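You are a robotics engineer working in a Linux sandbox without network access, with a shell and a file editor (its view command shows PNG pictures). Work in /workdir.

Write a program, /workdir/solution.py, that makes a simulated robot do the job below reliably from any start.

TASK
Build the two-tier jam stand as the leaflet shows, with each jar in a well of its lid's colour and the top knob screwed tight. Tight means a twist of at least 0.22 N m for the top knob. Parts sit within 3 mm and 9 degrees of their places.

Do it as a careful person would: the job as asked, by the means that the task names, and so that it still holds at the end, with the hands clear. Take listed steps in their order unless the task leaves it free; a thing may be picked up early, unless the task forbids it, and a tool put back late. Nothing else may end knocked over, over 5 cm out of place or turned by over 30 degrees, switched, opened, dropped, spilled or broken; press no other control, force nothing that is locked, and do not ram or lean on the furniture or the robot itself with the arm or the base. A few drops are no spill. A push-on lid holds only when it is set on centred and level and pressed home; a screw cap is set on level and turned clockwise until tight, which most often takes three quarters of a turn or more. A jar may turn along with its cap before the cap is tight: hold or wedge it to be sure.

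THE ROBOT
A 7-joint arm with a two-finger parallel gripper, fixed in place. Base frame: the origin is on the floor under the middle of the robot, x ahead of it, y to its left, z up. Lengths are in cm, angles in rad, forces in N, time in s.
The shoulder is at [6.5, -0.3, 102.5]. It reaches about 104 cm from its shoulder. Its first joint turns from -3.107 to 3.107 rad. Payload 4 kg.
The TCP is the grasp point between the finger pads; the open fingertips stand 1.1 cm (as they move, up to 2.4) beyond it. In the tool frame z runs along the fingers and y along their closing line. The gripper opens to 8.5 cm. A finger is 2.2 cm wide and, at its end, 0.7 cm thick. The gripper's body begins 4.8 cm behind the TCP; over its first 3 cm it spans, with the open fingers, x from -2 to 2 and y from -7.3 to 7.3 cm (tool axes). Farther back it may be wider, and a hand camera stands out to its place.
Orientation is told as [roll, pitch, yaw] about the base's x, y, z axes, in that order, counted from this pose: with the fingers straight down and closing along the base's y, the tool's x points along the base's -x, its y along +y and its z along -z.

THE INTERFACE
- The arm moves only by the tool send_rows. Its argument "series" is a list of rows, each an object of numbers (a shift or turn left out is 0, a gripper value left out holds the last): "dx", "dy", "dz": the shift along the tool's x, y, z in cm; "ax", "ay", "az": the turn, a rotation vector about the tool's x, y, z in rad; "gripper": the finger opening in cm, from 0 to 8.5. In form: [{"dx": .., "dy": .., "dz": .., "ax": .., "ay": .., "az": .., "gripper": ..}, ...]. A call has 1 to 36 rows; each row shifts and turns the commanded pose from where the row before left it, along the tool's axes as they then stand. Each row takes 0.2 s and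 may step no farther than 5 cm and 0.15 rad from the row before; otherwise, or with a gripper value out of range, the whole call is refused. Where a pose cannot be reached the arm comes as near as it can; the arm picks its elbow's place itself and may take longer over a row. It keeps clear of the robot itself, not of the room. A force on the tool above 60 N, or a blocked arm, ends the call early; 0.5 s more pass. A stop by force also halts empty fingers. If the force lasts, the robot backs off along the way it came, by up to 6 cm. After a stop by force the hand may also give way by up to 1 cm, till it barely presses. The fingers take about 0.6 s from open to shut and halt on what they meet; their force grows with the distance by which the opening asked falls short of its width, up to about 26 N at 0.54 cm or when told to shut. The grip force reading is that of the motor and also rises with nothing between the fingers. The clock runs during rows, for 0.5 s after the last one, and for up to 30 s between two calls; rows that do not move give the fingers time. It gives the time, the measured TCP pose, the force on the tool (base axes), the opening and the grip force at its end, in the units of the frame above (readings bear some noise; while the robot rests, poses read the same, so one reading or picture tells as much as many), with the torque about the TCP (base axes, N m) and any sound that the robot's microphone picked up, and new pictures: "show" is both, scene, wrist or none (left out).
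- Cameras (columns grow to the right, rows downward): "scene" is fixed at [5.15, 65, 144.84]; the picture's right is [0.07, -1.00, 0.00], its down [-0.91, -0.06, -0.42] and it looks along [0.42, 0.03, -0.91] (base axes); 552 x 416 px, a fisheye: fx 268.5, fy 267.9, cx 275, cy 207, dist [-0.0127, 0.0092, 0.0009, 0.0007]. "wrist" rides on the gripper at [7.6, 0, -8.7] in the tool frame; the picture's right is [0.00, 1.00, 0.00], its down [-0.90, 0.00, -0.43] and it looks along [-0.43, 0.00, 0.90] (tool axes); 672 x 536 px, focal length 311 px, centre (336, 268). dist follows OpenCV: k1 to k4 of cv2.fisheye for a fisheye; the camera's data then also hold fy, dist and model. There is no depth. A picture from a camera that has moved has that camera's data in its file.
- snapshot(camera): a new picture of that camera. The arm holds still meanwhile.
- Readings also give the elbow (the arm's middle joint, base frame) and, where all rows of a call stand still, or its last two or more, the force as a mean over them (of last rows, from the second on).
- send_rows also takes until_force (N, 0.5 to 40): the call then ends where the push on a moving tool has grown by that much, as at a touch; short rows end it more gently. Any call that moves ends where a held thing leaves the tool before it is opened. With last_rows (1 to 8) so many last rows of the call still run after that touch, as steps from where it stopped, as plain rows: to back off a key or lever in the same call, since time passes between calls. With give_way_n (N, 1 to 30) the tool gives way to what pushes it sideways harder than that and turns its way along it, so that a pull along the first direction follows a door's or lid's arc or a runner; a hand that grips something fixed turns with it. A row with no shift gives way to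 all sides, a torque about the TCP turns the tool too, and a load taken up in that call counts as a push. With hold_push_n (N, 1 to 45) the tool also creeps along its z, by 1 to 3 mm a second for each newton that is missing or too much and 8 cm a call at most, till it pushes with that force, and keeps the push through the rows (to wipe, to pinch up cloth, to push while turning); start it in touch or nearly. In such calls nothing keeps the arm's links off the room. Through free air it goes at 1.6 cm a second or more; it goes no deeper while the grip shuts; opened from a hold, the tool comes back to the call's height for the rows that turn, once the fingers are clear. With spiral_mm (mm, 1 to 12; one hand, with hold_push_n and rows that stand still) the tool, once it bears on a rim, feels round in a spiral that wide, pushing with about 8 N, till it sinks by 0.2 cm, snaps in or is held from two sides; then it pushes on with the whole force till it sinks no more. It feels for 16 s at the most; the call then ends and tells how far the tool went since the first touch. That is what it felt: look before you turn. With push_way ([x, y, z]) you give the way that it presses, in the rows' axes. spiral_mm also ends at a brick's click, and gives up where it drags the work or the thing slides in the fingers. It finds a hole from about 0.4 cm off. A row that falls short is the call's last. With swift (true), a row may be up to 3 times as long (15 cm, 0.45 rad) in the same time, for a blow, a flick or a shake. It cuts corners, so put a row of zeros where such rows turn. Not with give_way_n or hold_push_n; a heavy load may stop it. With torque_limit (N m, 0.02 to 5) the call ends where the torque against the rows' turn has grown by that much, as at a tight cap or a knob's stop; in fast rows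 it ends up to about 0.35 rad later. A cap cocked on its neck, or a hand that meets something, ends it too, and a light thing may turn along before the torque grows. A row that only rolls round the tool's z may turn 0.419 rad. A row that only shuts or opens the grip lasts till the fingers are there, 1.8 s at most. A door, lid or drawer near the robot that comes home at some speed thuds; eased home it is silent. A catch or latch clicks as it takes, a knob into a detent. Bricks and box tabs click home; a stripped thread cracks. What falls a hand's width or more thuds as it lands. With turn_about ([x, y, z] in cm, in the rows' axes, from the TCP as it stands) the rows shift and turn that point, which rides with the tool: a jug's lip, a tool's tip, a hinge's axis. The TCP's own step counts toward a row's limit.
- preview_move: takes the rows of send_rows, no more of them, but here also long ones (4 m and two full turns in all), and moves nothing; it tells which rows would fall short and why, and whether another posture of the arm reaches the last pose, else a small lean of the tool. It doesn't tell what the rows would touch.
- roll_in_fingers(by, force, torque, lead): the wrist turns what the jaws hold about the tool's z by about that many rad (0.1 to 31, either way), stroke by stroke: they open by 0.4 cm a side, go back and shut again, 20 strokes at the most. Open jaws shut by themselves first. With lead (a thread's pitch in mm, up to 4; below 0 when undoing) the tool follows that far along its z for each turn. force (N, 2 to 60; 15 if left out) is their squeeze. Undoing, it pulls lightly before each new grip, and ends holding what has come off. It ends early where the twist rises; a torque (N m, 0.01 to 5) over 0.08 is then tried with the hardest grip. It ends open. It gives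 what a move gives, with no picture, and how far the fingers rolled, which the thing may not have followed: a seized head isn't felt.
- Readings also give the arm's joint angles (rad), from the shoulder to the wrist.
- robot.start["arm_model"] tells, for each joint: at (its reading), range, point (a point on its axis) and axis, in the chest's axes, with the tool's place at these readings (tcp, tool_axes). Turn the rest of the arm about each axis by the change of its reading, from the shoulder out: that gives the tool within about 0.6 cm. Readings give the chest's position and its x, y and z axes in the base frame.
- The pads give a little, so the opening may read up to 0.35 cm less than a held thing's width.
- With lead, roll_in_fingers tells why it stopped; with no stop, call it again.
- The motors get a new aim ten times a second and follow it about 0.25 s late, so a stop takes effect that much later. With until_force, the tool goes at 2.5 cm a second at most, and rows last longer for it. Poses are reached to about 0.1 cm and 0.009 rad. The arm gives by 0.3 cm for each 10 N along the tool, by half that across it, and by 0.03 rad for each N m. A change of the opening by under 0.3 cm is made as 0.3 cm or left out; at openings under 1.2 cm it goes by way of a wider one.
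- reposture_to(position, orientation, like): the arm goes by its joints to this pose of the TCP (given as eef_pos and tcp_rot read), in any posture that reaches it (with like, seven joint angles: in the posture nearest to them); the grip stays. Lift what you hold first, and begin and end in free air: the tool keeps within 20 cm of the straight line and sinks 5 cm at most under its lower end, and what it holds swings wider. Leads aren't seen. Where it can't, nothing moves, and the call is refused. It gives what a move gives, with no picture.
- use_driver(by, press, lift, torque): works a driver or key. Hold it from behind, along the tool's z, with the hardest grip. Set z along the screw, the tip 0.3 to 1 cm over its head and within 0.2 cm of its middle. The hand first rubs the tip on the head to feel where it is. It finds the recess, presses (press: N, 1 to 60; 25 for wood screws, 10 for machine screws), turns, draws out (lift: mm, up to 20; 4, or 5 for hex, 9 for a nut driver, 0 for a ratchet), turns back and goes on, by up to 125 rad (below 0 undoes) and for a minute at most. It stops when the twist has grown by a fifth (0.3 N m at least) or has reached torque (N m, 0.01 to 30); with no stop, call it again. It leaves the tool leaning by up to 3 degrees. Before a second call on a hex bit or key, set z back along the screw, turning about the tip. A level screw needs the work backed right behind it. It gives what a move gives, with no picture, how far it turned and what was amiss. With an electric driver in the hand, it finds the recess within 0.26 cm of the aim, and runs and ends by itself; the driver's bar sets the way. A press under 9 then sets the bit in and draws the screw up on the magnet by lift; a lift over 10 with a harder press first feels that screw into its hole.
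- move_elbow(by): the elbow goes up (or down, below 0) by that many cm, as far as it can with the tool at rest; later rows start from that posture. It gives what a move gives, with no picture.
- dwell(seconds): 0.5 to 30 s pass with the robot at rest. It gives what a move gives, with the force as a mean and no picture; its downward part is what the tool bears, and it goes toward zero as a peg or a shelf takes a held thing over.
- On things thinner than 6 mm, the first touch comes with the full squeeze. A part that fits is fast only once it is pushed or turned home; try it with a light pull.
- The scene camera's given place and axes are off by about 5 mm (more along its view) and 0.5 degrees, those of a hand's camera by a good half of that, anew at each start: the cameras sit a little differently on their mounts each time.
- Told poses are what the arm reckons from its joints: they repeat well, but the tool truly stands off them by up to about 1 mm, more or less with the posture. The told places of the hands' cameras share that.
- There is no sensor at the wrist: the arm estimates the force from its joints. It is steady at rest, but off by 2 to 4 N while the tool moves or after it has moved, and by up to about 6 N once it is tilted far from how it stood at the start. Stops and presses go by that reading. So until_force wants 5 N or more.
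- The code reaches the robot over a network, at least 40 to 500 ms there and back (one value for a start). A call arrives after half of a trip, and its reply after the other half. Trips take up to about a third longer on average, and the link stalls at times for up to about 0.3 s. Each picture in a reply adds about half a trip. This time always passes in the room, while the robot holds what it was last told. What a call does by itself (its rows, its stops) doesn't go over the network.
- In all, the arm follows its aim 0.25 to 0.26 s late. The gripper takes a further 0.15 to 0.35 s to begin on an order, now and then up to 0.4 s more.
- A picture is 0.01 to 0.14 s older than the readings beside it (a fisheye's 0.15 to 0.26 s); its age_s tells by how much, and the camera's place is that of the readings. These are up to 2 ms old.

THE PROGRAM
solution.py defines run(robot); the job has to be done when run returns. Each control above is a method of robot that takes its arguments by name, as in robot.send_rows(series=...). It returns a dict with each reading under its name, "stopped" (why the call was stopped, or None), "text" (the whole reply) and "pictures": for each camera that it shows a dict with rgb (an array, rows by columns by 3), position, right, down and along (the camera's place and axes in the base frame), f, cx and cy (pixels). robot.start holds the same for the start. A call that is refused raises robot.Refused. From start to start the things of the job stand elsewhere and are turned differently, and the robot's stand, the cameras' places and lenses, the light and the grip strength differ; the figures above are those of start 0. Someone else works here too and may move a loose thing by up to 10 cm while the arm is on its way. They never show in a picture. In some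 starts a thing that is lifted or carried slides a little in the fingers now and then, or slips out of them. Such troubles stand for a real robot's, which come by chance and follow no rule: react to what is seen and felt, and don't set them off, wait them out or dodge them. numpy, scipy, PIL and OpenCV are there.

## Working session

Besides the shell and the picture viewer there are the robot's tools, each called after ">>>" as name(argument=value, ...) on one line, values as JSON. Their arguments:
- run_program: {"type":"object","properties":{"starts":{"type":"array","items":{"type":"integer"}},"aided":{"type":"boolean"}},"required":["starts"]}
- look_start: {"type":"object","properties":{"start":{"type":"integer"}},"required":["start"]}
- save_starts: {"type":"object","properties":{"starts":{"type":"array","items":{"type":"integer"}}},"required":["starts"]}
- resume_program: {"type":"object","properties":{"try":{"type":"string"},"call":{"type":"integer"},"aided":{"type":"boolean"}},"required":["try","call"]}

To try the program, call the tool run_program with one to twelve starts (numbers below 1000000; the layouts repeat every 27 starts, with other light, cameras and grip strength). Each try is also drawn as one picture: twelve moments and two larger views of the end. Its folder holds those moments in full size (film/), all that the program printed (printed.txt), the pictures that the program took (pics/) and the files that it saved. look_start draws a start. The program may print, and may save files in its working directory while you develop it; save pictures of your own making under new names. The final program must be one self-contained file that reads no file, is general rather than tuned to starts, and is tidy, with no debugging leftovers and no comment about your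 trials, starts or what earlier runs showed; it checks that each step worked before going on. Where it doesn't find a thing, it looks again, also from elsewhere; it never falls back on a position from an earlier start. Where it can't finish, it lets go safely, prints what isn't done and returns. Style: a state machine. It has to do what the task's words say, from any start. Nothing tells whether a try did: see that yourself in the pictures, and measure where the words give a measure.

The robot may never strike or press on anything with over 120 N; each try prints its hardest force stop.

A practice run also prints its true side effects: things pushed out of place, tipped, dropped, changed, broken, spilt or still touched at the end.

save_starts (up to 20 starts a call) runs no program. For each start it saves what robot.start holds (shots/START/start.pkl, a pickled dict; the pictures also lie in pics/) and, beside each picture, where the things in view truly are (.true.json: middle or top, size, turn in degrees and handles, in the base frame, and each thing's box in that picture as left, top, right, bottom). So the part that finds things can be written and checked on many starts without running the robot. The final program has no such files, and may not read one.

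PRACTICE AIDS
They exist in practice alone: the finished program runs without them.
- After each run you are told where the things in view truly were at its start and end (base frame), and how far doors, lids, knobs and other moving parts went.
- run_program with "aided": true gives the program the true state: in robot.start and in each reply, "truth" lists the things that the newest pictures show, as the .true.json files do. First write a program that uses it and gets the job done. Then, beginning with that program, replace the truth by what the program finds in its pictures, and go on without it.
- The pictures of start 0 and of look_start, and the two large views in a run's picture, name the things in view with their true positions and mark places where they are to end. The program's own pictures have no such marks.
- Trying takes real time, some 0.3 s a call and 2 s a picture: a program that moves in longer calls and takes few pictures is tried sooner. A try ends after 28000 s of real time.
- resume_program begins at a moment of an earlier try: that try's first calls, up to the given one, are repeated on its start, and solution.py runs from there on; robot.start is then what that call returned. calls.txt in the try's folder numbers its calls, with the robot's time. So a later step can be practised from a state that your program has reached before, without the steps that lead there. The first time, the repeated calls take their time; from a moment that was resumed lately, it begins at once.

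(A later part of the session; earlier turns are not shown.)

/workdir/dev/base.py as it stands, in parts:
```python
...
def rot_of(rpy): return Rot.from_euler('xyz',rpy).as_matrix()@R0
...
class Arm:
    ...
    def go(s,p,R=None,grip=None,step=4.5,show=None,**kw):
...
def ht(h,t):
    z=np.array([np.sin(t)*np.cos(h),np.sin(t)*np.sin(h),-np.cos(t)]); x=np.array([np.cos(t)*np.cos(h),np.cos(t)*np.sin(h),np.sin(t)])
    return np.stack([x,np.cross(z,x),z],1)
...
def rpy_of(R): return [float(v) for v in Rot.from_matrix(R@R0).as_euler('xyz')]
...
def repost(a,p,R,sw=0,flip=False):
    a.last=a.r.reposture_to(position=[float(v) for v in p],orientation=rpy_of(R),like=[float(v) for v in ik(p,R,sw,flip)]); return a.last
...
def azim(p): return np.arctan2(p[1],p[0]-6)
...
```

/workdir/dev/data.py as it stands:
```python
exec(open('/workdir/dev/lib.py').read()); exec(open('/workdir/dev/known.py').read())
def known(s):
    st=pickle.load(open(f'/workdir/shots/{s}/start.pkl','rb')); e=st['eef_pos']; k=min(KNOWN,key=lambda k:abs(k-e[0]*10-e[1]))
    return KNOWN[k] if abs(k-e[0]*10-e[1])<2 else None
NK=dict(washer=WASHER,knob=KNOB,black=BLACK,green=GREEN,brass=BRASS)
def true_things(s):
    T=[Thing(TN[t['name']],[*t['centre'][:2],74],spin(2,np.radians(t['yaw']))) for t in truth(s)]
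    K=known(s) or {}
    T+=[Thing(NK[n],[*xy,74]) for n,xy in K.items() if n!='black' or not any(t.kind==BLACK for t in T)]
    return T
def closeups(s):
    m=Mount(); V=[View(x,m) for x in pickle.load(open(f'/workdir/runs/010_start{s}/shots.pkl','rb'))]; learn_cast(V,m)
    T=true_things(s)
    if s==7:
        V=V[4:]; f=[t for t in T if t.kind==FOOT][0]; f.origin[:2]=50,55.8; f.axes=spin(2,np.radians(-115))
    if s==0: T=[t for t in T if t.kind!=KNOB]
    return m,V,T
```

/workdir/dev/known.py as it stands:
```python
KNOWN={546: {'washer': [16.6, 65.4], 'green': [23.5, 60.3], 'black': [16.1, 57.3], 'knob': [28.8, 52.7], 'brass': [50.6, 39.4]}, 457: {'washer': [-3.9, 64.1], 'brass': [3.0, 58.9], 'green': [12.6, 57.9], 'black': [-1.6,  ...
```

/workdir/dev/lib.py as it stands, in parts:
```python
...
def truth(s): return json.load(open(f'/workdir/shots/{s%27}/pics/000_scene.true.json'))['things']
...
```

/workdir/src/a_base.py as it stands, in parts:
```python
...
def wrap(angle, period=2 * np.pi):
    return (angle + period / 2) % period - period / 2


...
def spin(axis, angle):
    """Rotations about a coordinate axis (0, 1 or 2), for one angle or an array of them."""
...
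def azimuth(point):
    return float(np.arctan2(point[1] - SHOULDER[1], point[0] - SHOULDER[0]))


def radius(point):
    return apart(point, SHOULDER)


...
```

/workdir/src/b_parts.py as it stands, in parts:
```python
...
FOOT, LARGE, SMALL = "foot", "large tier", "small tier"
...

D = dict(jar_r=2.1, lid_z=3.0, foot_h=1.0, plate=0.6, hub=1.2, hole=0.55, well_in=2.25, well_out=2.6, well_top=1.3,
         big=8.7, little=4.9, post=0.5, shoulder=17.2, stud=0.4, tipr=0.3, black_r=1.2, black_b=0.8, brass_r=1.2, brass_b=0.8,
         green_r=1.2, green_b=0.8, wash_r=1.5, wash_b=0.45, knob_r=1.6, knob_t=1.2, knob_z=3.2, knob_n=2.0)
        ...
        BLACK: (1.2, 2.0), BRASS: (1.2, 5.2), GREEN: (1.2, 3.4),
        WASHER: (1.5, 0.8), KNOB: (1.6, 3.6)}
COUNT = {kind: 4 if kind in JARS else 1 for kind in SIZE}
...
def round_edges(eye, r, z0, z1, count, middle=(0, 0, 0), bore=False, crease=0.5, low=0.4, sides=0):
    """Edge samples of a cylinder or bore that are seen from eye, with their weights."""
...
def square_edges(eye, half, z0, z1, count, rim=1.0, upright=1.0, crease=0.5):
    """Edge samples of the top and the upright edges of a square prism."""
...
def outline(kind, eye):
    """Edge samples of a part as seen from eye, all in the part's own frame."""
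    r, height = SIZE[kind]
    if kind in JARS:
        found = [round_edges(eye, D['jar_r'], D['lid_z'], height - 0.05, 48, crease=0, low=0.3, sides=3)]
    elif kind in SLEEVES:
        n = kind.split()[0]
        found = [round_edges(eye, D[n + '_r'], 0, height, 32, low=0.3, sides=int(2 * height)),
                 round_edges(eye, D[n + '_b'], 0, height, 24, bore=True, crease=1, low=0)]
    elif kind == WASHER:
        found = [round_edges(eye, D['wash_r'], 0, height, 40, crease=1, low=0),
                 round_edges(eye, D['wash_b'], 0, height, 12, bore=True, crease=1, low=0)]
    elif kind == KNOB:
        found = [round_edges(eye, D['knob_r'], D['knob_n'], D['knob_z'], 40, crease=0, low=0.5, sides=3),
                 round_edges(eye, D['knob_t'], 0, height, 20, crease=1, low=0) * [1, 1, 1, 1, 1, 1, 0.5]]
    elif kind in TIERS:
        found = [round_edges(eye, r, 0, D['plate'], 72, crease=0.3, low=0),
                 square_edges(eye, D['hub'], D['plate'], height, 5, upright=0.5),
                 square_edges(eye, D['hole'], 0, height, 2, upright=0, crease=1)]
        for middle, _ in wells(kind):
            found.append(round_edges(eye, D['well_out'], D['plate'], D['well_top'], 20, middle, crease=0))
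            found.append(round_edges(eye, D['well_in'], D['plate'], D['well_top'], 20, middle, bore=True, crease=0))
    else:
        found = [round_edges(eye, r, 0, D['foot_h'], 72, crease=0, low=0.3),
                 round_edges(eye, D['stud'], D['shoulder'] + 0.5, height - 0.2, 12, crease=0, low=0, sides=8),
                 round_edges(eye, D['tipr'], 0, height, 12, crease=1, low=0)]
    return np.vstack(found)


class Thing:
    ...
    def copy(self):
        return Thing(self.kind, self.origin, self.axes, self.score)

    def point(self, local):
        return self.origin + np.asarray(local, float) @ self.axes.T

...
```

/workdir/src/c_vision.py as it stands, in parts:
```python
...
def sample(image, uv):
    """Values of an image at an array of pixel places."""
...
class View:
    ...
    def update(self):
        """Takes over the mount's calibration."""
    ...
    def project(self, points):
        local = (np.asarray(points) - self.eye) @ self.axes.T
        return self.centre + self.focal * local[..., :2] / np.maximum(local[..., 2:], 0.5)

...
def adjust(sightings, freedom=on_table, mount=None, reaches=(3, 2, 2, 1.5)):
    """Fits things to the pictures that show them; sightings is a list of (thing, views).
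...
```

View /workdir/pics/a.png

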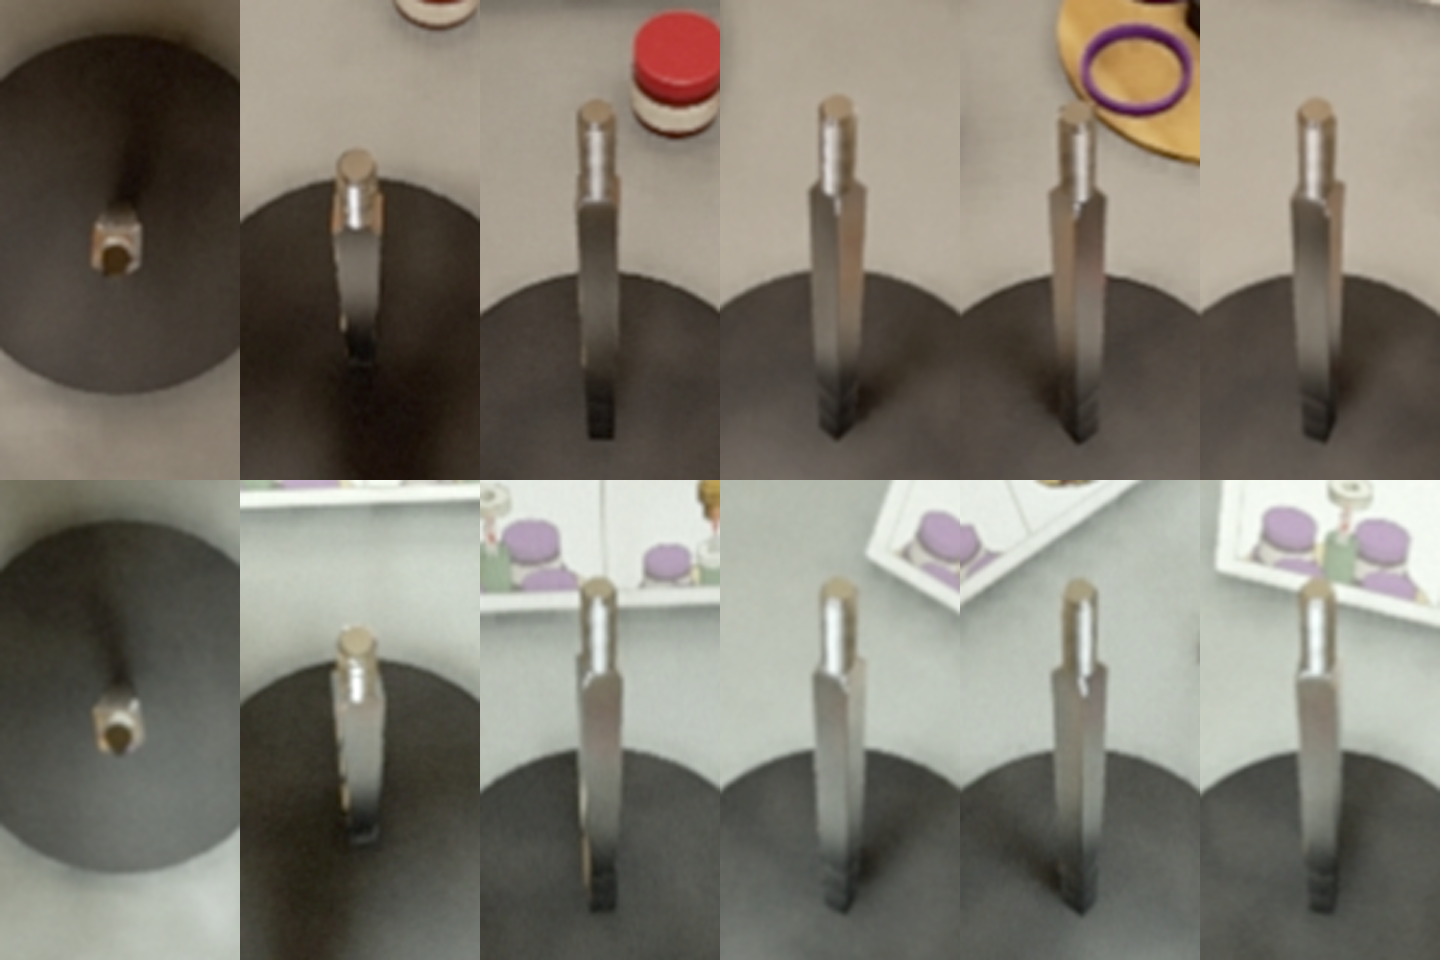

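```bash
cd /workdir && python3 - <<'E'
import re
s=open('src/b_parts.py').read()
a=s.index('D = dict('); b=s.index('SIZE = ')
s=s[:a]+"""D = dict(jar_r=2.08, lid_z=2.9, foot_h=1.0, plate=0.7, hub=1.24, hole=0.52, well_in=2.25, well_out=2.64, well_top=1.3,
         big=8.7, little=5.0, post=0.48, shoulder=17.2, stud=0.38, tipr=0.26, black_r=1.23, black_b=0.89, brass_r=1.23, brass_b=0.89,
         green_r=1.23, green_b=0.89, wash_r=1.62, wash_b=0.52, knob_r=1.63, knob_t=1.27, knob_z=3.1, knob_n=1.8)
"""+s[b:]
s=s.replace("WASHER: (1.5, 0.8)","WASHER: (1.6, 0.8)")
s=s.replace("""                 round_edges(eye, D['stud'], D['shoulder']""","""                 square_edges(eye, D['post'], D['foot_h'] + 2, D['shoulder'] - 0.3, 16, rim=0),
                 round_edges(eye, D['stud'], D['shoulder']""")
open('src/b_parts.py','w').write(s)
E
cat > dev/t_yaw.py <<'E'
exec(open('/workdir/dev/data.py').read())
def post_score(V,f):
    tot=0
    for v in V:
        e=square_edges((v.eye-f.origin)@f.axes,D['post'],3,D['shoulder']-.3,40,rim=0)
        P=f.point(e[:,:3]); uv=v.project(P); st=v.project(P+.01*UP)-uv; n=st[:,::-1]*[1,-1]/np.linalg.norm(st,axis=1,keepdims=True)
        g=np.linalg.norm(sample(v.gx,uv)*n[:,:1]+sample(v.gy,uv)*n[:,1:],axis=1)
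        tot+=(np.sqrt(g)*e[:,6]*sample(v.clear,uv)).sum()/e[:,6].sum()
    return tot/len(V)
for s,off in ((0,[ 0.124,0.0747,0.0441,0.0034,-0.0024,-0.0029]),(7,[ 0.1915,0.1458,-0.2915,0.003,-0.0035,0.0013]),(15,[ 0.2383,0.1304,-0.6835,0.0037,0.0033,-0.0036])):
    m,V,T=closeups(s); m.offset=np.array(off); f=[t for t in T if t.kind==FOOT][0]; V=V[:2] if s==7 else V[2:6]
    for v in V: v.update()
    y0=f.yaw; adjust([(f,V)])
    for half in (.42,.44,.46,.48,.5,.52):
        D['post']=half; ys=np.radians(np.arange(-45,45,1.)); sc=[]
        for y in ys: f.axes=spin(2,y0+y); sc.append(post_score(V,f))
        y=ys[np.argmax(sc)]; f.axes=spin(2,y0+y); res=[]
        for sub in [V]+[[v] for v in V]:
            c=f.copy(); adjust([(c,sub)],freedom=lambda t:np.diag([1,1,0,0,0,.3]),reaches=(2,1.5,1.5,1.5,1.5)); res.append(np.degrees(wrap(c.yaw-y0)))
        print(s,half,round(np.degrees(y)),round(max(sc),4),np.round(res,1))
E
python3 dev/t_yaw.py
```

```text
0 0.42 -4 0.3854 [ -6.3  -9.1  -0.4  -0.2 -13.1]
0 0.44 -3 0.4109 [-3.9 -5.6 -1.   0.6 -6.4]
0 0.46 -2 0.4265 [-2.  -2.  -1.1  1.  -2.5]
0 0.48 1 0.4325 [ 0.9  0.1 -0.4  0.7  1. ]
0 0.5 3 0.4295 [ 1.7  0.7  0.5 -0.1  3.1]
0 0.52 4 0.4179 [ 2.6  1.2  1.5 -0.6  5.9]
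7 0.42 3 0.3973 [2.5 3.7 0.3]
7 0.44 4 0.4342 [2.7 4.5 0.7]
7 0.46 3 0.4615 [3.1 3.9 0.4]
7 0.48 2 0.4761 [2.5 2.6 1.6]
7 0.5 3 0.4731 [2.2 0.6 4.1]
7 0.52 2 0.4551 [ 2.3 -2.4  6.3]
15 0.42 1 0.3732 [ 0.3  9.1 -2.   0.8 -5.2]
15 0.44 2 0.3952 [ 1.3  6.3 -2.1  1.3 -1.4]
15 0.46 2 0.4118 [ 2.   4.  -1.4  1.6  2.6]
15 0.48 3 0.4225 [ 3.3  3.6 -0.3  2.5  5.8]
15 0.5 4 0.4252 [4.1 2.  1.4 3.6 8. ]
15 0.52 5 0.4195 [ 5.1 -0.1  3.3  5.1  9.3]
```

```bash
cd /workdir && cat dev/base.py > solution.py && cat >> solution.py <<'E'
def tip(w): return 2.4-5.7+np.sqrt(5.7**2-(w/2-.65)**2)
def run(robot):
    a=Arm(robot); shots=[]; T={}
    def upd(r):
        t=r.get('truth'); t=t['things'] if isinstance(t,dict) else t
        for x in t or []: T[x['name']]=x
    upd(robot.start)
    def shot(tag):
        a.last=robot.send_rows(series=[{}],show='both'); upd(a.last); a.last['tag']=tag; shots.append(a.last)
    def say(tag,P=None):
        r=a.last; print(tag,np.round(np.array(r['eef_pos'])-(P[0] if P else 0),2),'rot',np.round(Rot.from_matrix(rot_of(r['tcp_rot'])@P[1].T).as_rotvec(),3) if P else '','F',r['contact_force'],'M',r['moment'],'g',r['grip_width'],r['grip_force'],r['stopped'] or '',[l for l in r['text'].split('\n') if 'sound' in l or 'reach' in l] or '')
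    def at(xy,z,h,t,w):
        R=ht(h,t); return np.array([xy[0],xy[1],z])-(tip(w)-.85)*R[:,2],R
    p=a.p.copy(); p[2]=111; a.go(p)
    def face(t): 
        az=azim(t['centre']); return az+(np.radians(t['yaw'])-az+np.pi/4)%(np.pi/2)-np.pi/4
    for name,hold,z1 in (('short black sleeve',1.7,75),('large tier',2.4,77)):
        t=T[name]; h=face(t) if 'tier' in name else azim(t['centre'])
        repost(a,*at(t['centre'],104,h,.93,2.5),flip='tier' not in name)
        a.go(*at(t['centre'],84,h,.93,2.5),grip=8.5); shot(name); t=T[name]
        P=at(t['centre'],80,h,.93,2.5); a.go(*P,grip=4.2); say('hover',P)
        for i in range(2): a.last=robot.send_rows(series=[{}]); say(' zero',P)
        for i in range(2): a.go(*P); say(' again',P)
        P=at(t['centre'],74+hold,h,.93,2.5); a.go(*P,step=1); say('down',P); shot('pre')
        a.last=robot.send_rows(series=[{'gripper':0}]); say('shut',P); shot('held0')
        P=at(t['centre'],84+hold,h,.93,2.5); a.go(*P,step=2); say('lift',P); shot('held1')
        a.go(*at(t['centre'],98+hold,h,.93,2.5),step=2)
        f=T['jam stand foot']; h=face(f)
        a.go(*at(f['centre'],98+hold,h,.93,2.5),step=2); shot('over'); f=T['jam stand foot']; h=face(f)
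        P=at(f['centre'],95.4+hold,h,.93,2.5); a.go(*P,step=1); a.go(*P); say('hover',P); shot('hover')
        for z,step in ((93,.2),(89.5,.2),(z1+.6,.5),(z1-.1,.1)):
            P=at(f['centre'],z+hold,h,.93,2.5); a.go(*P,step=step,until_force=8); say(f'ins {z}',P); shot('ins')
        a.last=robot.send_rows(series=[{'gripper':4}]); say('open',P)
        a.go(*at(f['centre'],103,h,.93,2.5),step=3); shot('after')
    pickle.dump(shots,open('shots.pkl','wb'))
E
```

```text
(no output)
```

>>> run_program(starts=[0], aided=true)

```text
start 0: the program ran to its end; ended at 110 s after 63 calls; force stops 0; side effects: none; picture: runs/012_start0/film.png
truly, at the start (base frame, cm): jam stand foot middle [50.6, 45.5, 84.3], turned -46.0 degrees; large tier middle [34.6, 66.5, 75.4], turned -164.0 degrees; small tier middle [72.1, 40.8, 75.4], turned 41.0 degrees; strawberry jam jar middle [60.4, 10.1, 76.1], turned 100.0 degrees; marmalade jar middle [66.9, 3.2, 76.1], turned 111.0 degrees; strawberry jam jar middle [63.7, 29.5, 76.1], turned -18.0 degrees; marmalade jar middle [54.2, 14.5, 76.1], turned -13.0 degrees; strawberry jam jar middle [64.6, 55.0, 76.1], turned 44.0 degrees; marmalade jar middle [70.6, 23.4, 76.1], turned -33.0 degrees; strawberry jam jar middle [46.7, 30.5, 76.1], turned -21.0 degrees; marmalade jar middle [76.5, 16.7, 76.1], turned 21.0 degrees; grape jelly jar middle [50.8, 22.2, 76.1], turned -25.0 degrees; grape jelly jar middle [69.9, 12.8, 76.1], turned -69.0 degrees; grape jelly jar middle [77.2, 2.8, 76.1], turned -3.0 degrees; grape jelly jar middle [82.2, 29.6, 76.1], turned 81.0 degrees; short black sleeve middle [8.5, 58.0, 75.0], turned -19.0 degrees
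truly, at the end (base frame, cm): jam stand foot middle [50.6, 45.5, 84.3], turned -46.0 degrees; large tier middle [50.6, 45.5, 80.0], turned 134.0 degrees; small tier middle [72.1, 40.8, 75.4], turned 41.0 degrees; strawberry jam jar middle [60.4, 10.1, 76.1], turned 100.0 degrees; marmalade jar middle [66.9, 3.2, 76.1], turned 111.0 degrees; strawberry jam jar middle [63.7, 29.5, 76.1], turned -18.0 degrees; marmalade jar middle [54.2, 14.5, 76.1], turned -13.0 degrees; strawberry jam jar middle [64.6, 55.0, 76.1], turned 44.0 degrees; marmalade jar middle [70.6, 23.4, 76.1], turned -33.0 degrees; strawberry jam jar middle [46.7, 30.5, 76.1], turned -21.0 degrees; marmalade jar middle [76.5, 16.7, 76.1], turned 21.0 degrees; grape jelly jar middle [50.8, 22.2, 76.1], turned -25.0 degrees; grape jelly jar middle [69.9, 12.8, 76.1], turned -69.0 degrees; grape jelly jar middle [82.2, 29.6, 76.1], turned 81.0 degrees; long brass sleeve middle [38.5, 43.0, 76.6], turned 45.0 degrees; green sleeve middle [12.6, 79.1, 75.7], turned -18.0 degrees
's line, as far along as the tool got
ins 74.9 [-0.06 -0.01  1.08] rot [ 0.003  0.    -0.004] F [1.1, 1.5, 1.1] M [-0.12, 0.43, -0.12] g 2.35 25.6 stopped in row 7: the force on the tool changed by as much as was asked; the commanded pose now lies on the row's line, as far along as the tool got 
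open [-0.09 -0.04  0.99] rot [-0.006 -0.002 -0.004] F [0.7, 1.0, 1.4] M [-0.09, 0.46, -0.14] g 4.0 0.2  
hover [-0.03 -0.    0.01] rot [-0.004 -0.003 -0.002] F [2.4, 0.4, 3.9] M [-0.33, 0.16, 0.38] g 4.16 0.0  
 zero [-0.03 -0.    0.02] rot [-0.004 -0.003 -0.002] F [2.4, 0.5, 3.8] M [-0.32, 0.15, 0.38] g 4.16 0.0  
 zero [-0.03 -0.    0.02] rot [-0.004 -0.003 -0.002] F [2.4, 0.3, 3.9] M [-0.3, 0.15, 0.39] g 4.16 0.0  
 again [-0.03  0.04 -0.03] rot [0.003 0.005 0.005] F [2.0, 0.3, 3.7] M [-0.32, 0.09, 0.36] g 4.16 0.1  
 again [ 0.04 -0.07  0.04] rot [ 0.001 -0.003 -0.002] F [2.1, -1.0, 4.3] M [-0.28, 0.16, 0.28] g 4.16 0.1  
down [ 0.01  0.01 -0.03] rot [ 0.001 -0.001 -0.002] F [1.4, -0.1, 3.6] M [-0.33, 0.18, 0.25] g 4.16 0.1  
shut [-0.04 -0.02 -0.07] rot [ 0.001  0.    -0.   ] F [1.3, -0.4, 4.1] M [-0.52, 0.3, 0.19] g 2.48 25.7  
lift [0.   0.11 0.  ] rot [-0.001 -0.    -0.   ] F [0.1, 0.4, -0.1] M [-0.14, -0.15, -0.07] g 2.48 25.9  
hover [-0.   -0.02  0.06] rot [ 0.002  0.002 -0.   ] F [0.3, -0.1, -1.1] M [0.0, 0.35, 0.02] g 2.48 26.2  
ins 93 [0.01 0.01 0.08] rot [-0.008  0.002 -0.002] F [1.8, 1.0, 0.6] M [-0.24, 0.68, 0.17] g 2.48 25.8  
ins 89.5 [-0.02 -0.04 -0.01] rot [-0.003 -0.    -0.007] F [-1.1, 0.6, 2.7] M [-0.26, 0.77, 0.22] g 2.48 26.5  
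STOP stopped in row 24: the force on the tool changed by as much as was asked; the commanded pose now lies on the row's line, as far along as the tool got
ins 77.6 [-0.05 -0.05  1.09] rot [ 0.002  0.002 -0.008] F [2.9, 1.1, -1.9] M [-0.15, 1.11, 0.5] g 2.51 25.6 stopped in row 24: the force on the tool changed by as much as was asked; the commanded pose now lies on the row's line, as far along as the tool got 
STOP stopped in row 7: the force on the tool changed by as much as was asked; the commanded pose now lies on the row's line, as far along as the tool got
ins 76.9 [-0.06 -0.05  1.83] rot [0.004 0.001 0.   ] F [-1.5, -1.2, 0.9] M [-0.18, 0.73, 0.06] g 2.51 25.6 stopped in row 7: the force on the tool changed by as much as was asked; the commanded pose now lies on the row's line, as far along as the tool got 
open [-0.06 -0.05  1.85] rot [0.004 0.001 0.   ] F [1.6, -0.1, 2.3] M [-0.14, 0.6, -0.06] g 4.05 0.0
```

```bash
cd /workdir && cut -c1-175 runs/012_start0/printed.txt | head -18; python3 - <<'E'
import pickle
S=pickle.load(open('runs/012_start0/shots.pkl','rb'))
for i,s in enumerate(S):
    t=s['truth']; t=t['things'] if isinstance(t,dict) else t
    print(i,s['tag'],s['eef_pos'],[(x['name'][:9],x['centre'],x['tilt'],x['foot_top_z']) for x in t if 'black' in x['name'] or 'large' in x['name'] or 'foot' in x['name']])
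E
```

```text
hover [ 0.   -0.03 -0.08] rot [0.002 0.003 0.002] F [2.9, 1.4, 3.4] M [-0.51, 0.37, 0.37] g 4.24 0.1  
 zero [ 0.   -0.03 -0.06] rot [0.004 0.003 0.002] F [2.9, 1.3, 3.5] M [-0.49, 0.41, 0.37] g 4.24 0.1  
 zero [ 0.   -0.03 -0.07] rot [0.002 0.003 0.002] F [3.0, 1.3, 3.4] M [-0.49, 0.41, 0.36] g 4.24 0.0  
 again [0.02 0.06 0.01] rot [ 0.002  0.003 -0.009] F [2.5, -0.2, 3.3] M [-0.33, 0.33, 0.21] g 4.24 0.0  
 again [ 0.   -0.03  0.02] rot [ 0.004 -0.007  0.001] F [2.9, 0.3, 3.2] M [-0.38, 0.45, 0.23] g 4.24 0.1  
down [-0.03 -0.04 -0.06] rot [-0.007  0.003  0.002] F [1.7, 0.4, 2.7] M [-0.3, 0.19, 0.19] g 4.24 0.1  
shut [-0.01 -0.03 -0.01] rot [-0.007  0.003  0.002] F [1.9, 0.4, 2.8] M [-0.32, 0.21, 0.2] g 2.4 25.8  
lift [-0.04 -0.04  0.07] rot [0.004 0.004 0.001] F [2.2, 1.6, 2.1] M [-0.35, 0.32, 0.09] g 2.4 25.8  
hover [0.02 0.11 0.05] rot [ 0.003 -0.    -0.008] F [1.2, -0.1, 0.8] M [-0.06, 0.51, 0.1] g 2.4 25.7  
ins 93 [ 0.05  0.07 -0.08] rot [0.003 0.    0.002] F [0.7, 1.0, 1.9] M [-0.25, 0.47, 0.01] g 2.4 26.2  
ins 89.5 [-0.06  0.02  0.12] rot [-0.006 -0.002 -0.001] F [1.5, 0.0, 3.3] M [-0.14, 0.82, 0.26] g 2.4 25.4  
ins 75.6 [-0.05 -0.    0.38] rot [ 0.006 -0.003  0.003] F [-0.4, 0.5, 8.0] M [-0.22, 0.57, 0.01] g 2.4 25.7  
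STOP stopped in row 7: the force on the tool changed by as much as was asked; the commanded pose now lies on the row's line, as far along as the tool got
ins 74.9 [-0.06 -0.01  1.08] rot [ 0.003  0.    -0.004] F [1.1, 1.5, 1.1] M [-0.12, 0.43, -0.12] g 2.35 25.6 stopped in row 7: the force on the tool changed by as much as was 
open [-0.09 -0.04  0.99] rot [-0.006 -0.002 -0.004] F [0.7, 1.0, 1.4] M [-0.09, 0.46, -0.14] g 4.0 0.2  
hover [-0.03 -0.    0.01] rot [-0.004 -0.003 -0.002] F [2.4, 0.4, 3.9] M [-0.33, 0.16, 0.38] g 4.16 0.0  
 zero [-0.03 -0.    0.02] rot [-0.004 -0.003 -0.002] F [2.4, 0.5, 3.8] M [-0.32, 0.15, 0.38] g 4.16 0.0  
 zero [-0.03 -0.    0.02] rot [-0.004 -0.003 -0.002] F [2.4, 0.3, 3.9] M [-0.3, 0.15, 0.39] g 4.16 0.0  
0 short black sleeve [8.32, 56.84, 84.9] [('jam stand', [50.6, 45.5, 84.3], 0, [74.0, 94.6]), ('large tie', [34.6, 66.5, 75.4], 0, [74.0, 76.8]), ('short bla', [8.5, 58.0, 75.0], 0, [74.0, 76.0])]
1 pre [8.45, 56.75, 76.58] [('jam stand', [50.6, 45.5, 84.3], 0, [74.0, 94.6]), ('large tie', [34.6, 66.5, 75.4], 0, [74.0, 76.8]), ('short bla', [8.5, 58.0, 75.0], 0, [74.0, 76.0])]
2 held0 [8.44, 56.75, 76.6] [('jam stand', [50.6, 45.5, 84.3], 0, [74.0, 94.6]), ('large tie', [34.6, 66.5, 75.4], 0, [74.0, 76.8]), ('short bla', [8.6, 58.0, 75.0], 0, [74.0, 76.0])]
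3 held1 [8.41, 56.75, 86.63] [('jam stand', [50.6, 45.5, 84.3], 0, [74.0, 94.6]), ('large tie', [34.6, 66.5, 75.4], 0, [74.0, 76.8]), ('short bla', [8.5, 58.0, 85.0], 1, [84.0, 86.1])]
4 over [49.76, 44.59, 100.49] [('jam stand', [50.6, 45.5, 84.3], 0, [74.0, 94.6]), ('large tie', [34.6, 66.5, 75.4], 0, [74.0, 76.8]), ('short bla', [50.7, 45.4, 98.9], 0, [97.9, 99.9])]
5 hover [49.74, 44.75, 98.05] [('jam stand', [50.6, 45.5, 84.3], 0, [74.0, 94.6]), ('large tie', [34.6, 66.5, 75.4], 0, [74.0, 76.8]), ('short bla', [50.7, 45.6, 96.5], 0, [95.5, 97.5])]
6 ins [49.76, 44.72, 95.53] [('jam stand', [50.6, 45.5, 84.3], 0, [74.0, 94.6]), ('large tie', [34.6, 66.5, 75.4], 0, [74.0, 76.8]), ('short bla', [50.7, 45.5, 94.0], 0, [93.0, 95.0])]
7 ins [49.66, 44.67, 92.25] [('jam stand', [50.6, 45.5, 84.3], 0, [74.0, 94.6]), ('large tie', [34.6, 66.5, 75.4], 0, [74.0, 76.8]), ('short bla', [50.6, 45.5, 90.7], 1, [89.7, 91.7])]
8 ins [49.67, 44.65, 78.59] [('jam stand', [50.6, 45.5, 84.3], 0, [74.0, 94.6]), ('large tie', [34.6, 66.5, 75.4], 0, [74.0, 76.8]), ('short bla', [50.6, 45.5, 77.0], 0, [76.0, 78.0])]
9 ins [49.64, 44.65, 78.59] [('jam stand', [50.6, 45.5, 84.3], 0, [74.0, 94.6]), ('large tie', [34.6, 66.5, 75.4], 0, [74.0, 76.8]), ('short bla', [50.6, 45.5, 77.0], 0, [76.0, 78.0])]
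10 after [49.84, 44.57, 103.98] [('jam stand', [50.6, 45.5, 84.3], 0, [74.0, 94.6]), ('large tie', [34.6, 66.5, 75.4], 0, [74.0, 76.8]), ('short bla', [50.6, 45.5, 77.0], 0, [76.0, 78.0])]
11 large tier [34.89, 65.35, 84.89] [('jam stand', [50.6, 45.5, 84.3], 0, [74.0, 94.6]), ('large tie', [34.6, 66.5, 75.4], 0, [74.0, 76.8])]
12 pre [34.9, 65.3, 77.22] [('jam stand', [50.6, 45.5, 84.3], 0, [74.0, 94.6]), ('large tie', [34.6, 66.5, 75.4], 0, [74.0, 76.8])]
13 held0 [34.9, 65.31, 77.24] [('jam stand', [50.6, 45.5, 84.3], 0, [74.0, 94.6]), ('large tie', [34.6, 66.6, 75.4], 0, [74.0, 76.8])]
14 held1 [34.97, 65.43, 87.32] [('jam stand', [50.6, 45.5, 84.3], 0, [74.0, 94.6]), ('large tie', [34.7, 66.7, 85.4], 0, [84.0, 86.9])]
15 over [49.85, 44.73, 101.29] [('jam stand', [50.6, 45.5, 84.3], 0, [74.0, 94.6]), ('large tie', [50.8, 45.6, 99.4], 0, [98.0, 100.9]), ('short bla', [50.6, 45.5, 77.0], 0, [76.0, 78.0])]
16 hover [49.7, 44.64, 98.74] [('jam stand', [50.6, 45.5, 84.3], 0, [74.0, 94.6]), ('large tie', [50.7, 45.5, 96.9], 0, [95.5, 98.3]), ('short bla', [50.6, 45.5, 77.0], 0, [76.0, 78.0])]
17 ins [49.73, 44.65, 96.34] [('jam stand', [50.6, 45.5, 84.3], 0, [74.0, 94.6]), ('large tie', [50.7, 45.5, 94.5], 0, [93.0, 96.0])]
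18 ins [49.7, 44.61, 92.79] [('jam stand', [50.6, 45.5, 84.3], 0, [74.0, 94.6]), ('large tie', [50.7, 45.5, 90.9], 0, [89.5, 92.4])]
19 ins [49.64, 44.62, 82.24] [('jam stand', [50.6, 45.5, 84.3], 0, [74.0, 94.6]), ('large tie', [50.6, 45.5, 80.4], 2, [78.5, 82.3])]
20 ins [49.66, 44.6, 82.04] [('jam stand', [50.6, 45.5, 84.3], 0, [74.0, 94.6]), ('large tie', [50.6, 45.5, 80.2], 2, [78.3, 82.2])]
21 after [49.82, 44.83, 103.86] [('jam stand', [50.6, 45.5, 84.3], 0, [74.0, 94.6]), ('large tie', [50.6, 45.5, 80.0], 3, [77.6, 82.3])]
```

View /workdir/runs/012_start0/film.png

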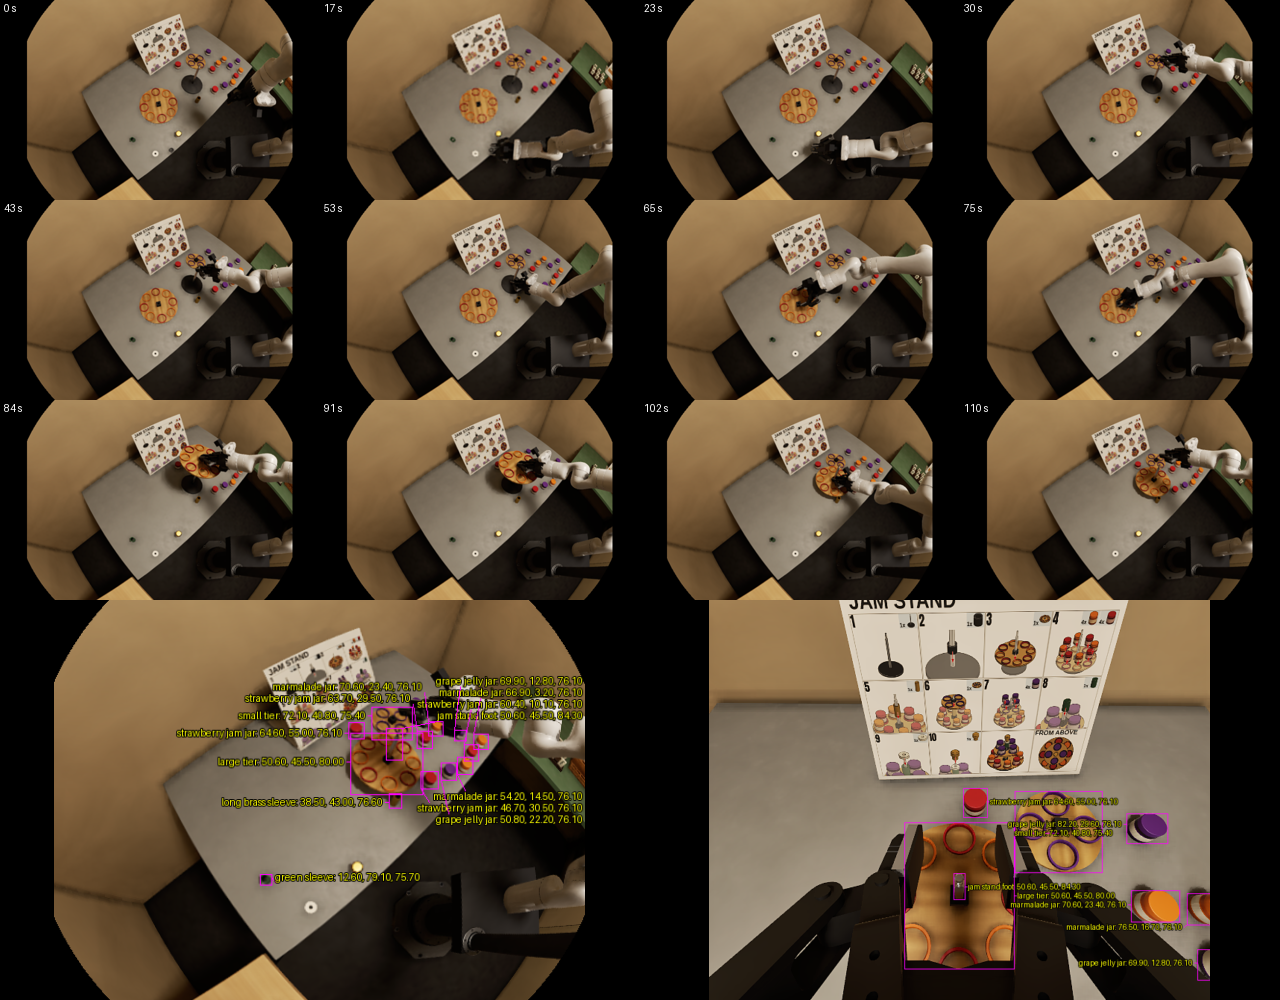

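```bash
cd /workdir && cat > dev/mont4.py <<'E'
exec(open('/workdir/dev/data.py').read())
S=pickle.load(open('runs/012_start0/shots.pkl','rb'))
ims=[((S[i]['pictures']['wrist']['rgb']/255)**.7*255).astype(np.uint8)[:480,100:580,::-1] for i in (0,5,9,11,16,18)]
cv2.imwrite('pics/a.png',np.vstack([np.hstack(ims[:3]),np.hstack(ims[3:])]))
E
python3 dev/mont4.py
```

```text
(no output)
```

View /workdir/pics/a.png

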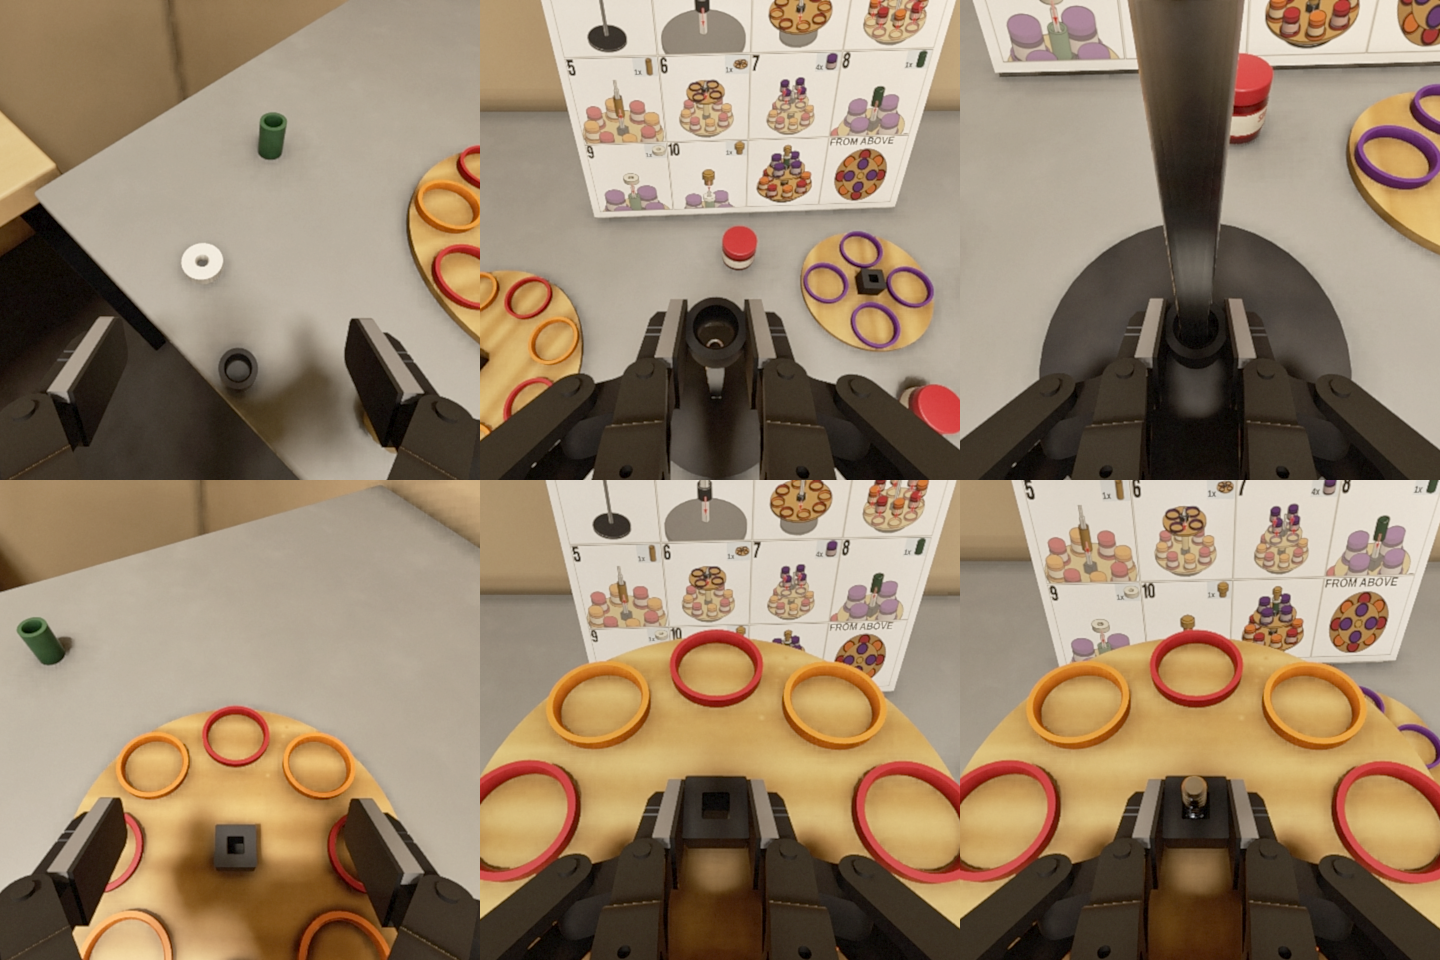

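```bash
cd /workdir && python3 - <<'E'
exec(open('dev/lib.py').read())
for s in range(27):
    st=pickle.load(open(f'shots/{s}/start.pkl','rb')); T=truth(s); az=[np.degrees(azimuth(t['centre'])) for t in T]
    print(s,round(np.degrees(azimuth(st['eef_pos']))),round(radius(st['eef_pos'])),st['eef_pos'][2],round(min(az)),round(max(az)),'foot',round(az[0]),round(radius(T[0]['centre'])),end=' | ' if s%2==0 else '\n')
S=pickle.load(open('runs/012_start0/shots.pkl','rb')); print(); print(S[9]['text']); print([k for k in S[9]])
E
ls runs/012_start0/pics | head -5; head -c 600 runs/012_start0/calls.txt
```

```text
0 60 39 103.76 2 88 foot 46 64 | 1 -13 44 106.42 -21 62 foot 25 54
2 40 41 109.44 -31 50 foot 26 65 | 3 83 45 99.7 -4 81 foot 49 66
4 18 40 104.68 1 85 foot 53 67 | 5 8 45 106.35 -17 72 foot 34 54
6 56 42 107.14 -9 59 foot 34 56 | 7 4 48 99.57 -3 80 foot 46 72
8 5 40 104.85 -9 69 foot 43 64 | 9 16 40 105.88 2 80 foot 52 55
10 23 41 104.49 11 98 foot 70 46 | 11 6 42 100.33 6 75 foot 51 72
12 -29 49 101.17 -38 59 foot 25 65 | 13 69 43 108.83 -1 74 foot 48 65
14 4 39 108.3 3 90 foot 51 69 | 15 39 49 105.14 -10 68 foot 41 64
16 67 43 109.16 4 92 foot 58 54 | 17 14 40 106.73 -7 77 foot 38 56
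18 18 49 107.99 -13 68 foot 35 53 | 19 24 40 100.42 -41 38 foot 9 54
20 -22 49 99.02 -7 74 foot 45 54 | 21 6 39 104.89 -8 87 foot 49 62
22 11 48 100.24 1 74 foot 47 57 | 23 -6 39 104.44 -6 73 foot 42 55
24 12 37 106.73 4 79 foot 46 61 | 25 30 49 99.24 1 83 foot 59 46
26 62 43 107.98 2 78 foot 47 66 | 
time_s: 53.0
eef_pos: [49.64, 44.65, 78.59]
tcp_rot: [-0.004, 0.932, -2.381]
contact_force: [1.3, 1.7, 1.4]
mean force: [1.45, 1.63, 1.54]
moment: [-0.19, 0.48, -0.15]
grip_width: 2.35
grip_force: 26.1
joint angles: [0.815, 0.915, 0.002, 2.091, -0.054, -0.796, 0.005]
elbow: [29.29, 23.91, 128.22]
joints allow a turn about the tool's z of: [5.236, -5.411]
chest position: [0.01, 0.01, 102.47]
chest axes: [[1.0, 0.0, 0.0], [0.0, 1.0, 0.0], [0.0, 0.0, 1.0]]
['stopped', 'text', 'time_s', 'eef_pos', 'tcp_rot', 'contact_force', 'mean force', 'moment', 'grip_width', 'grip_force', 'joint angles', 'elbow', "joints allow a turn about the tool's z of", 'chest position', 'chest axes', 'truth', 'pictures', 'tag']
000_scene.json
000_scene.png
000_wrist.json
000_wrist.png
005_scene.json
1 1.0 s send_rows
2 7.7 s reposture_to
3 9.5 s send_rows
4 10.3 s send_rows
5 11.8 s send_rows
6 12.6 s send_rows
7 13.4 s send_rows
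8 14.2 s send_rows
9 15.0 s send_rows
10 16.6 s send_rows
11 17.4 s send_rows
12 19.1 s send_rows
13 19.9 s send_rows
14 21.8 s send_rows
15 22.6 s send_rows
16 24.7 s send_rows
17 29.7 s send_rows
18 30.5 s send_rows
19 31.9 s send_rows
20 32.7 s send_rows
21 33.5 s send_rows
22 36.8 s send_rows
23 37.6 s send_rows
24 41.9 s send_rows
25 42.7 s send_rows
26 49.2 s send_rows
27 50.0 s send_rows
28 52.2 s send_rows
29 53.0 s send_rows
30 54.3 s send_rows
31 56.7 s
```

```bash
cd /workdir && cat dev/base.py > solution.py && cat >> solution.py <<'E'
def run(robot):
    a=Arm(robot); shots=[]
    T=robot.start['truth']; T=T['things'] if isinstance(T,dict) else T
    p=a.p.copy(); p[2]=111; a.go(p)
    az=[azim(t['centre']) for t in T]; a0=np.mean(az)
    for k in range(-3,4):
        h=a0+.4*k; P=(np.array([6+44*np.cos(h),44*np.sin(h),108]),ht(h,.6))
        a.last=robot.reposture_to(position=[float(v) for v in P[0]],orientation=rpy_of(P[1]),like=[float(h),-.1,0,2,0,.6,0])
        a.last=robot.send_rows(series=[{}],show='wrist'); a.last.pop('truth'); shots.append(a.last)
    pickle.dump(shots,open('shots.pkl','wb'))
E
```

```text
(no output)
```

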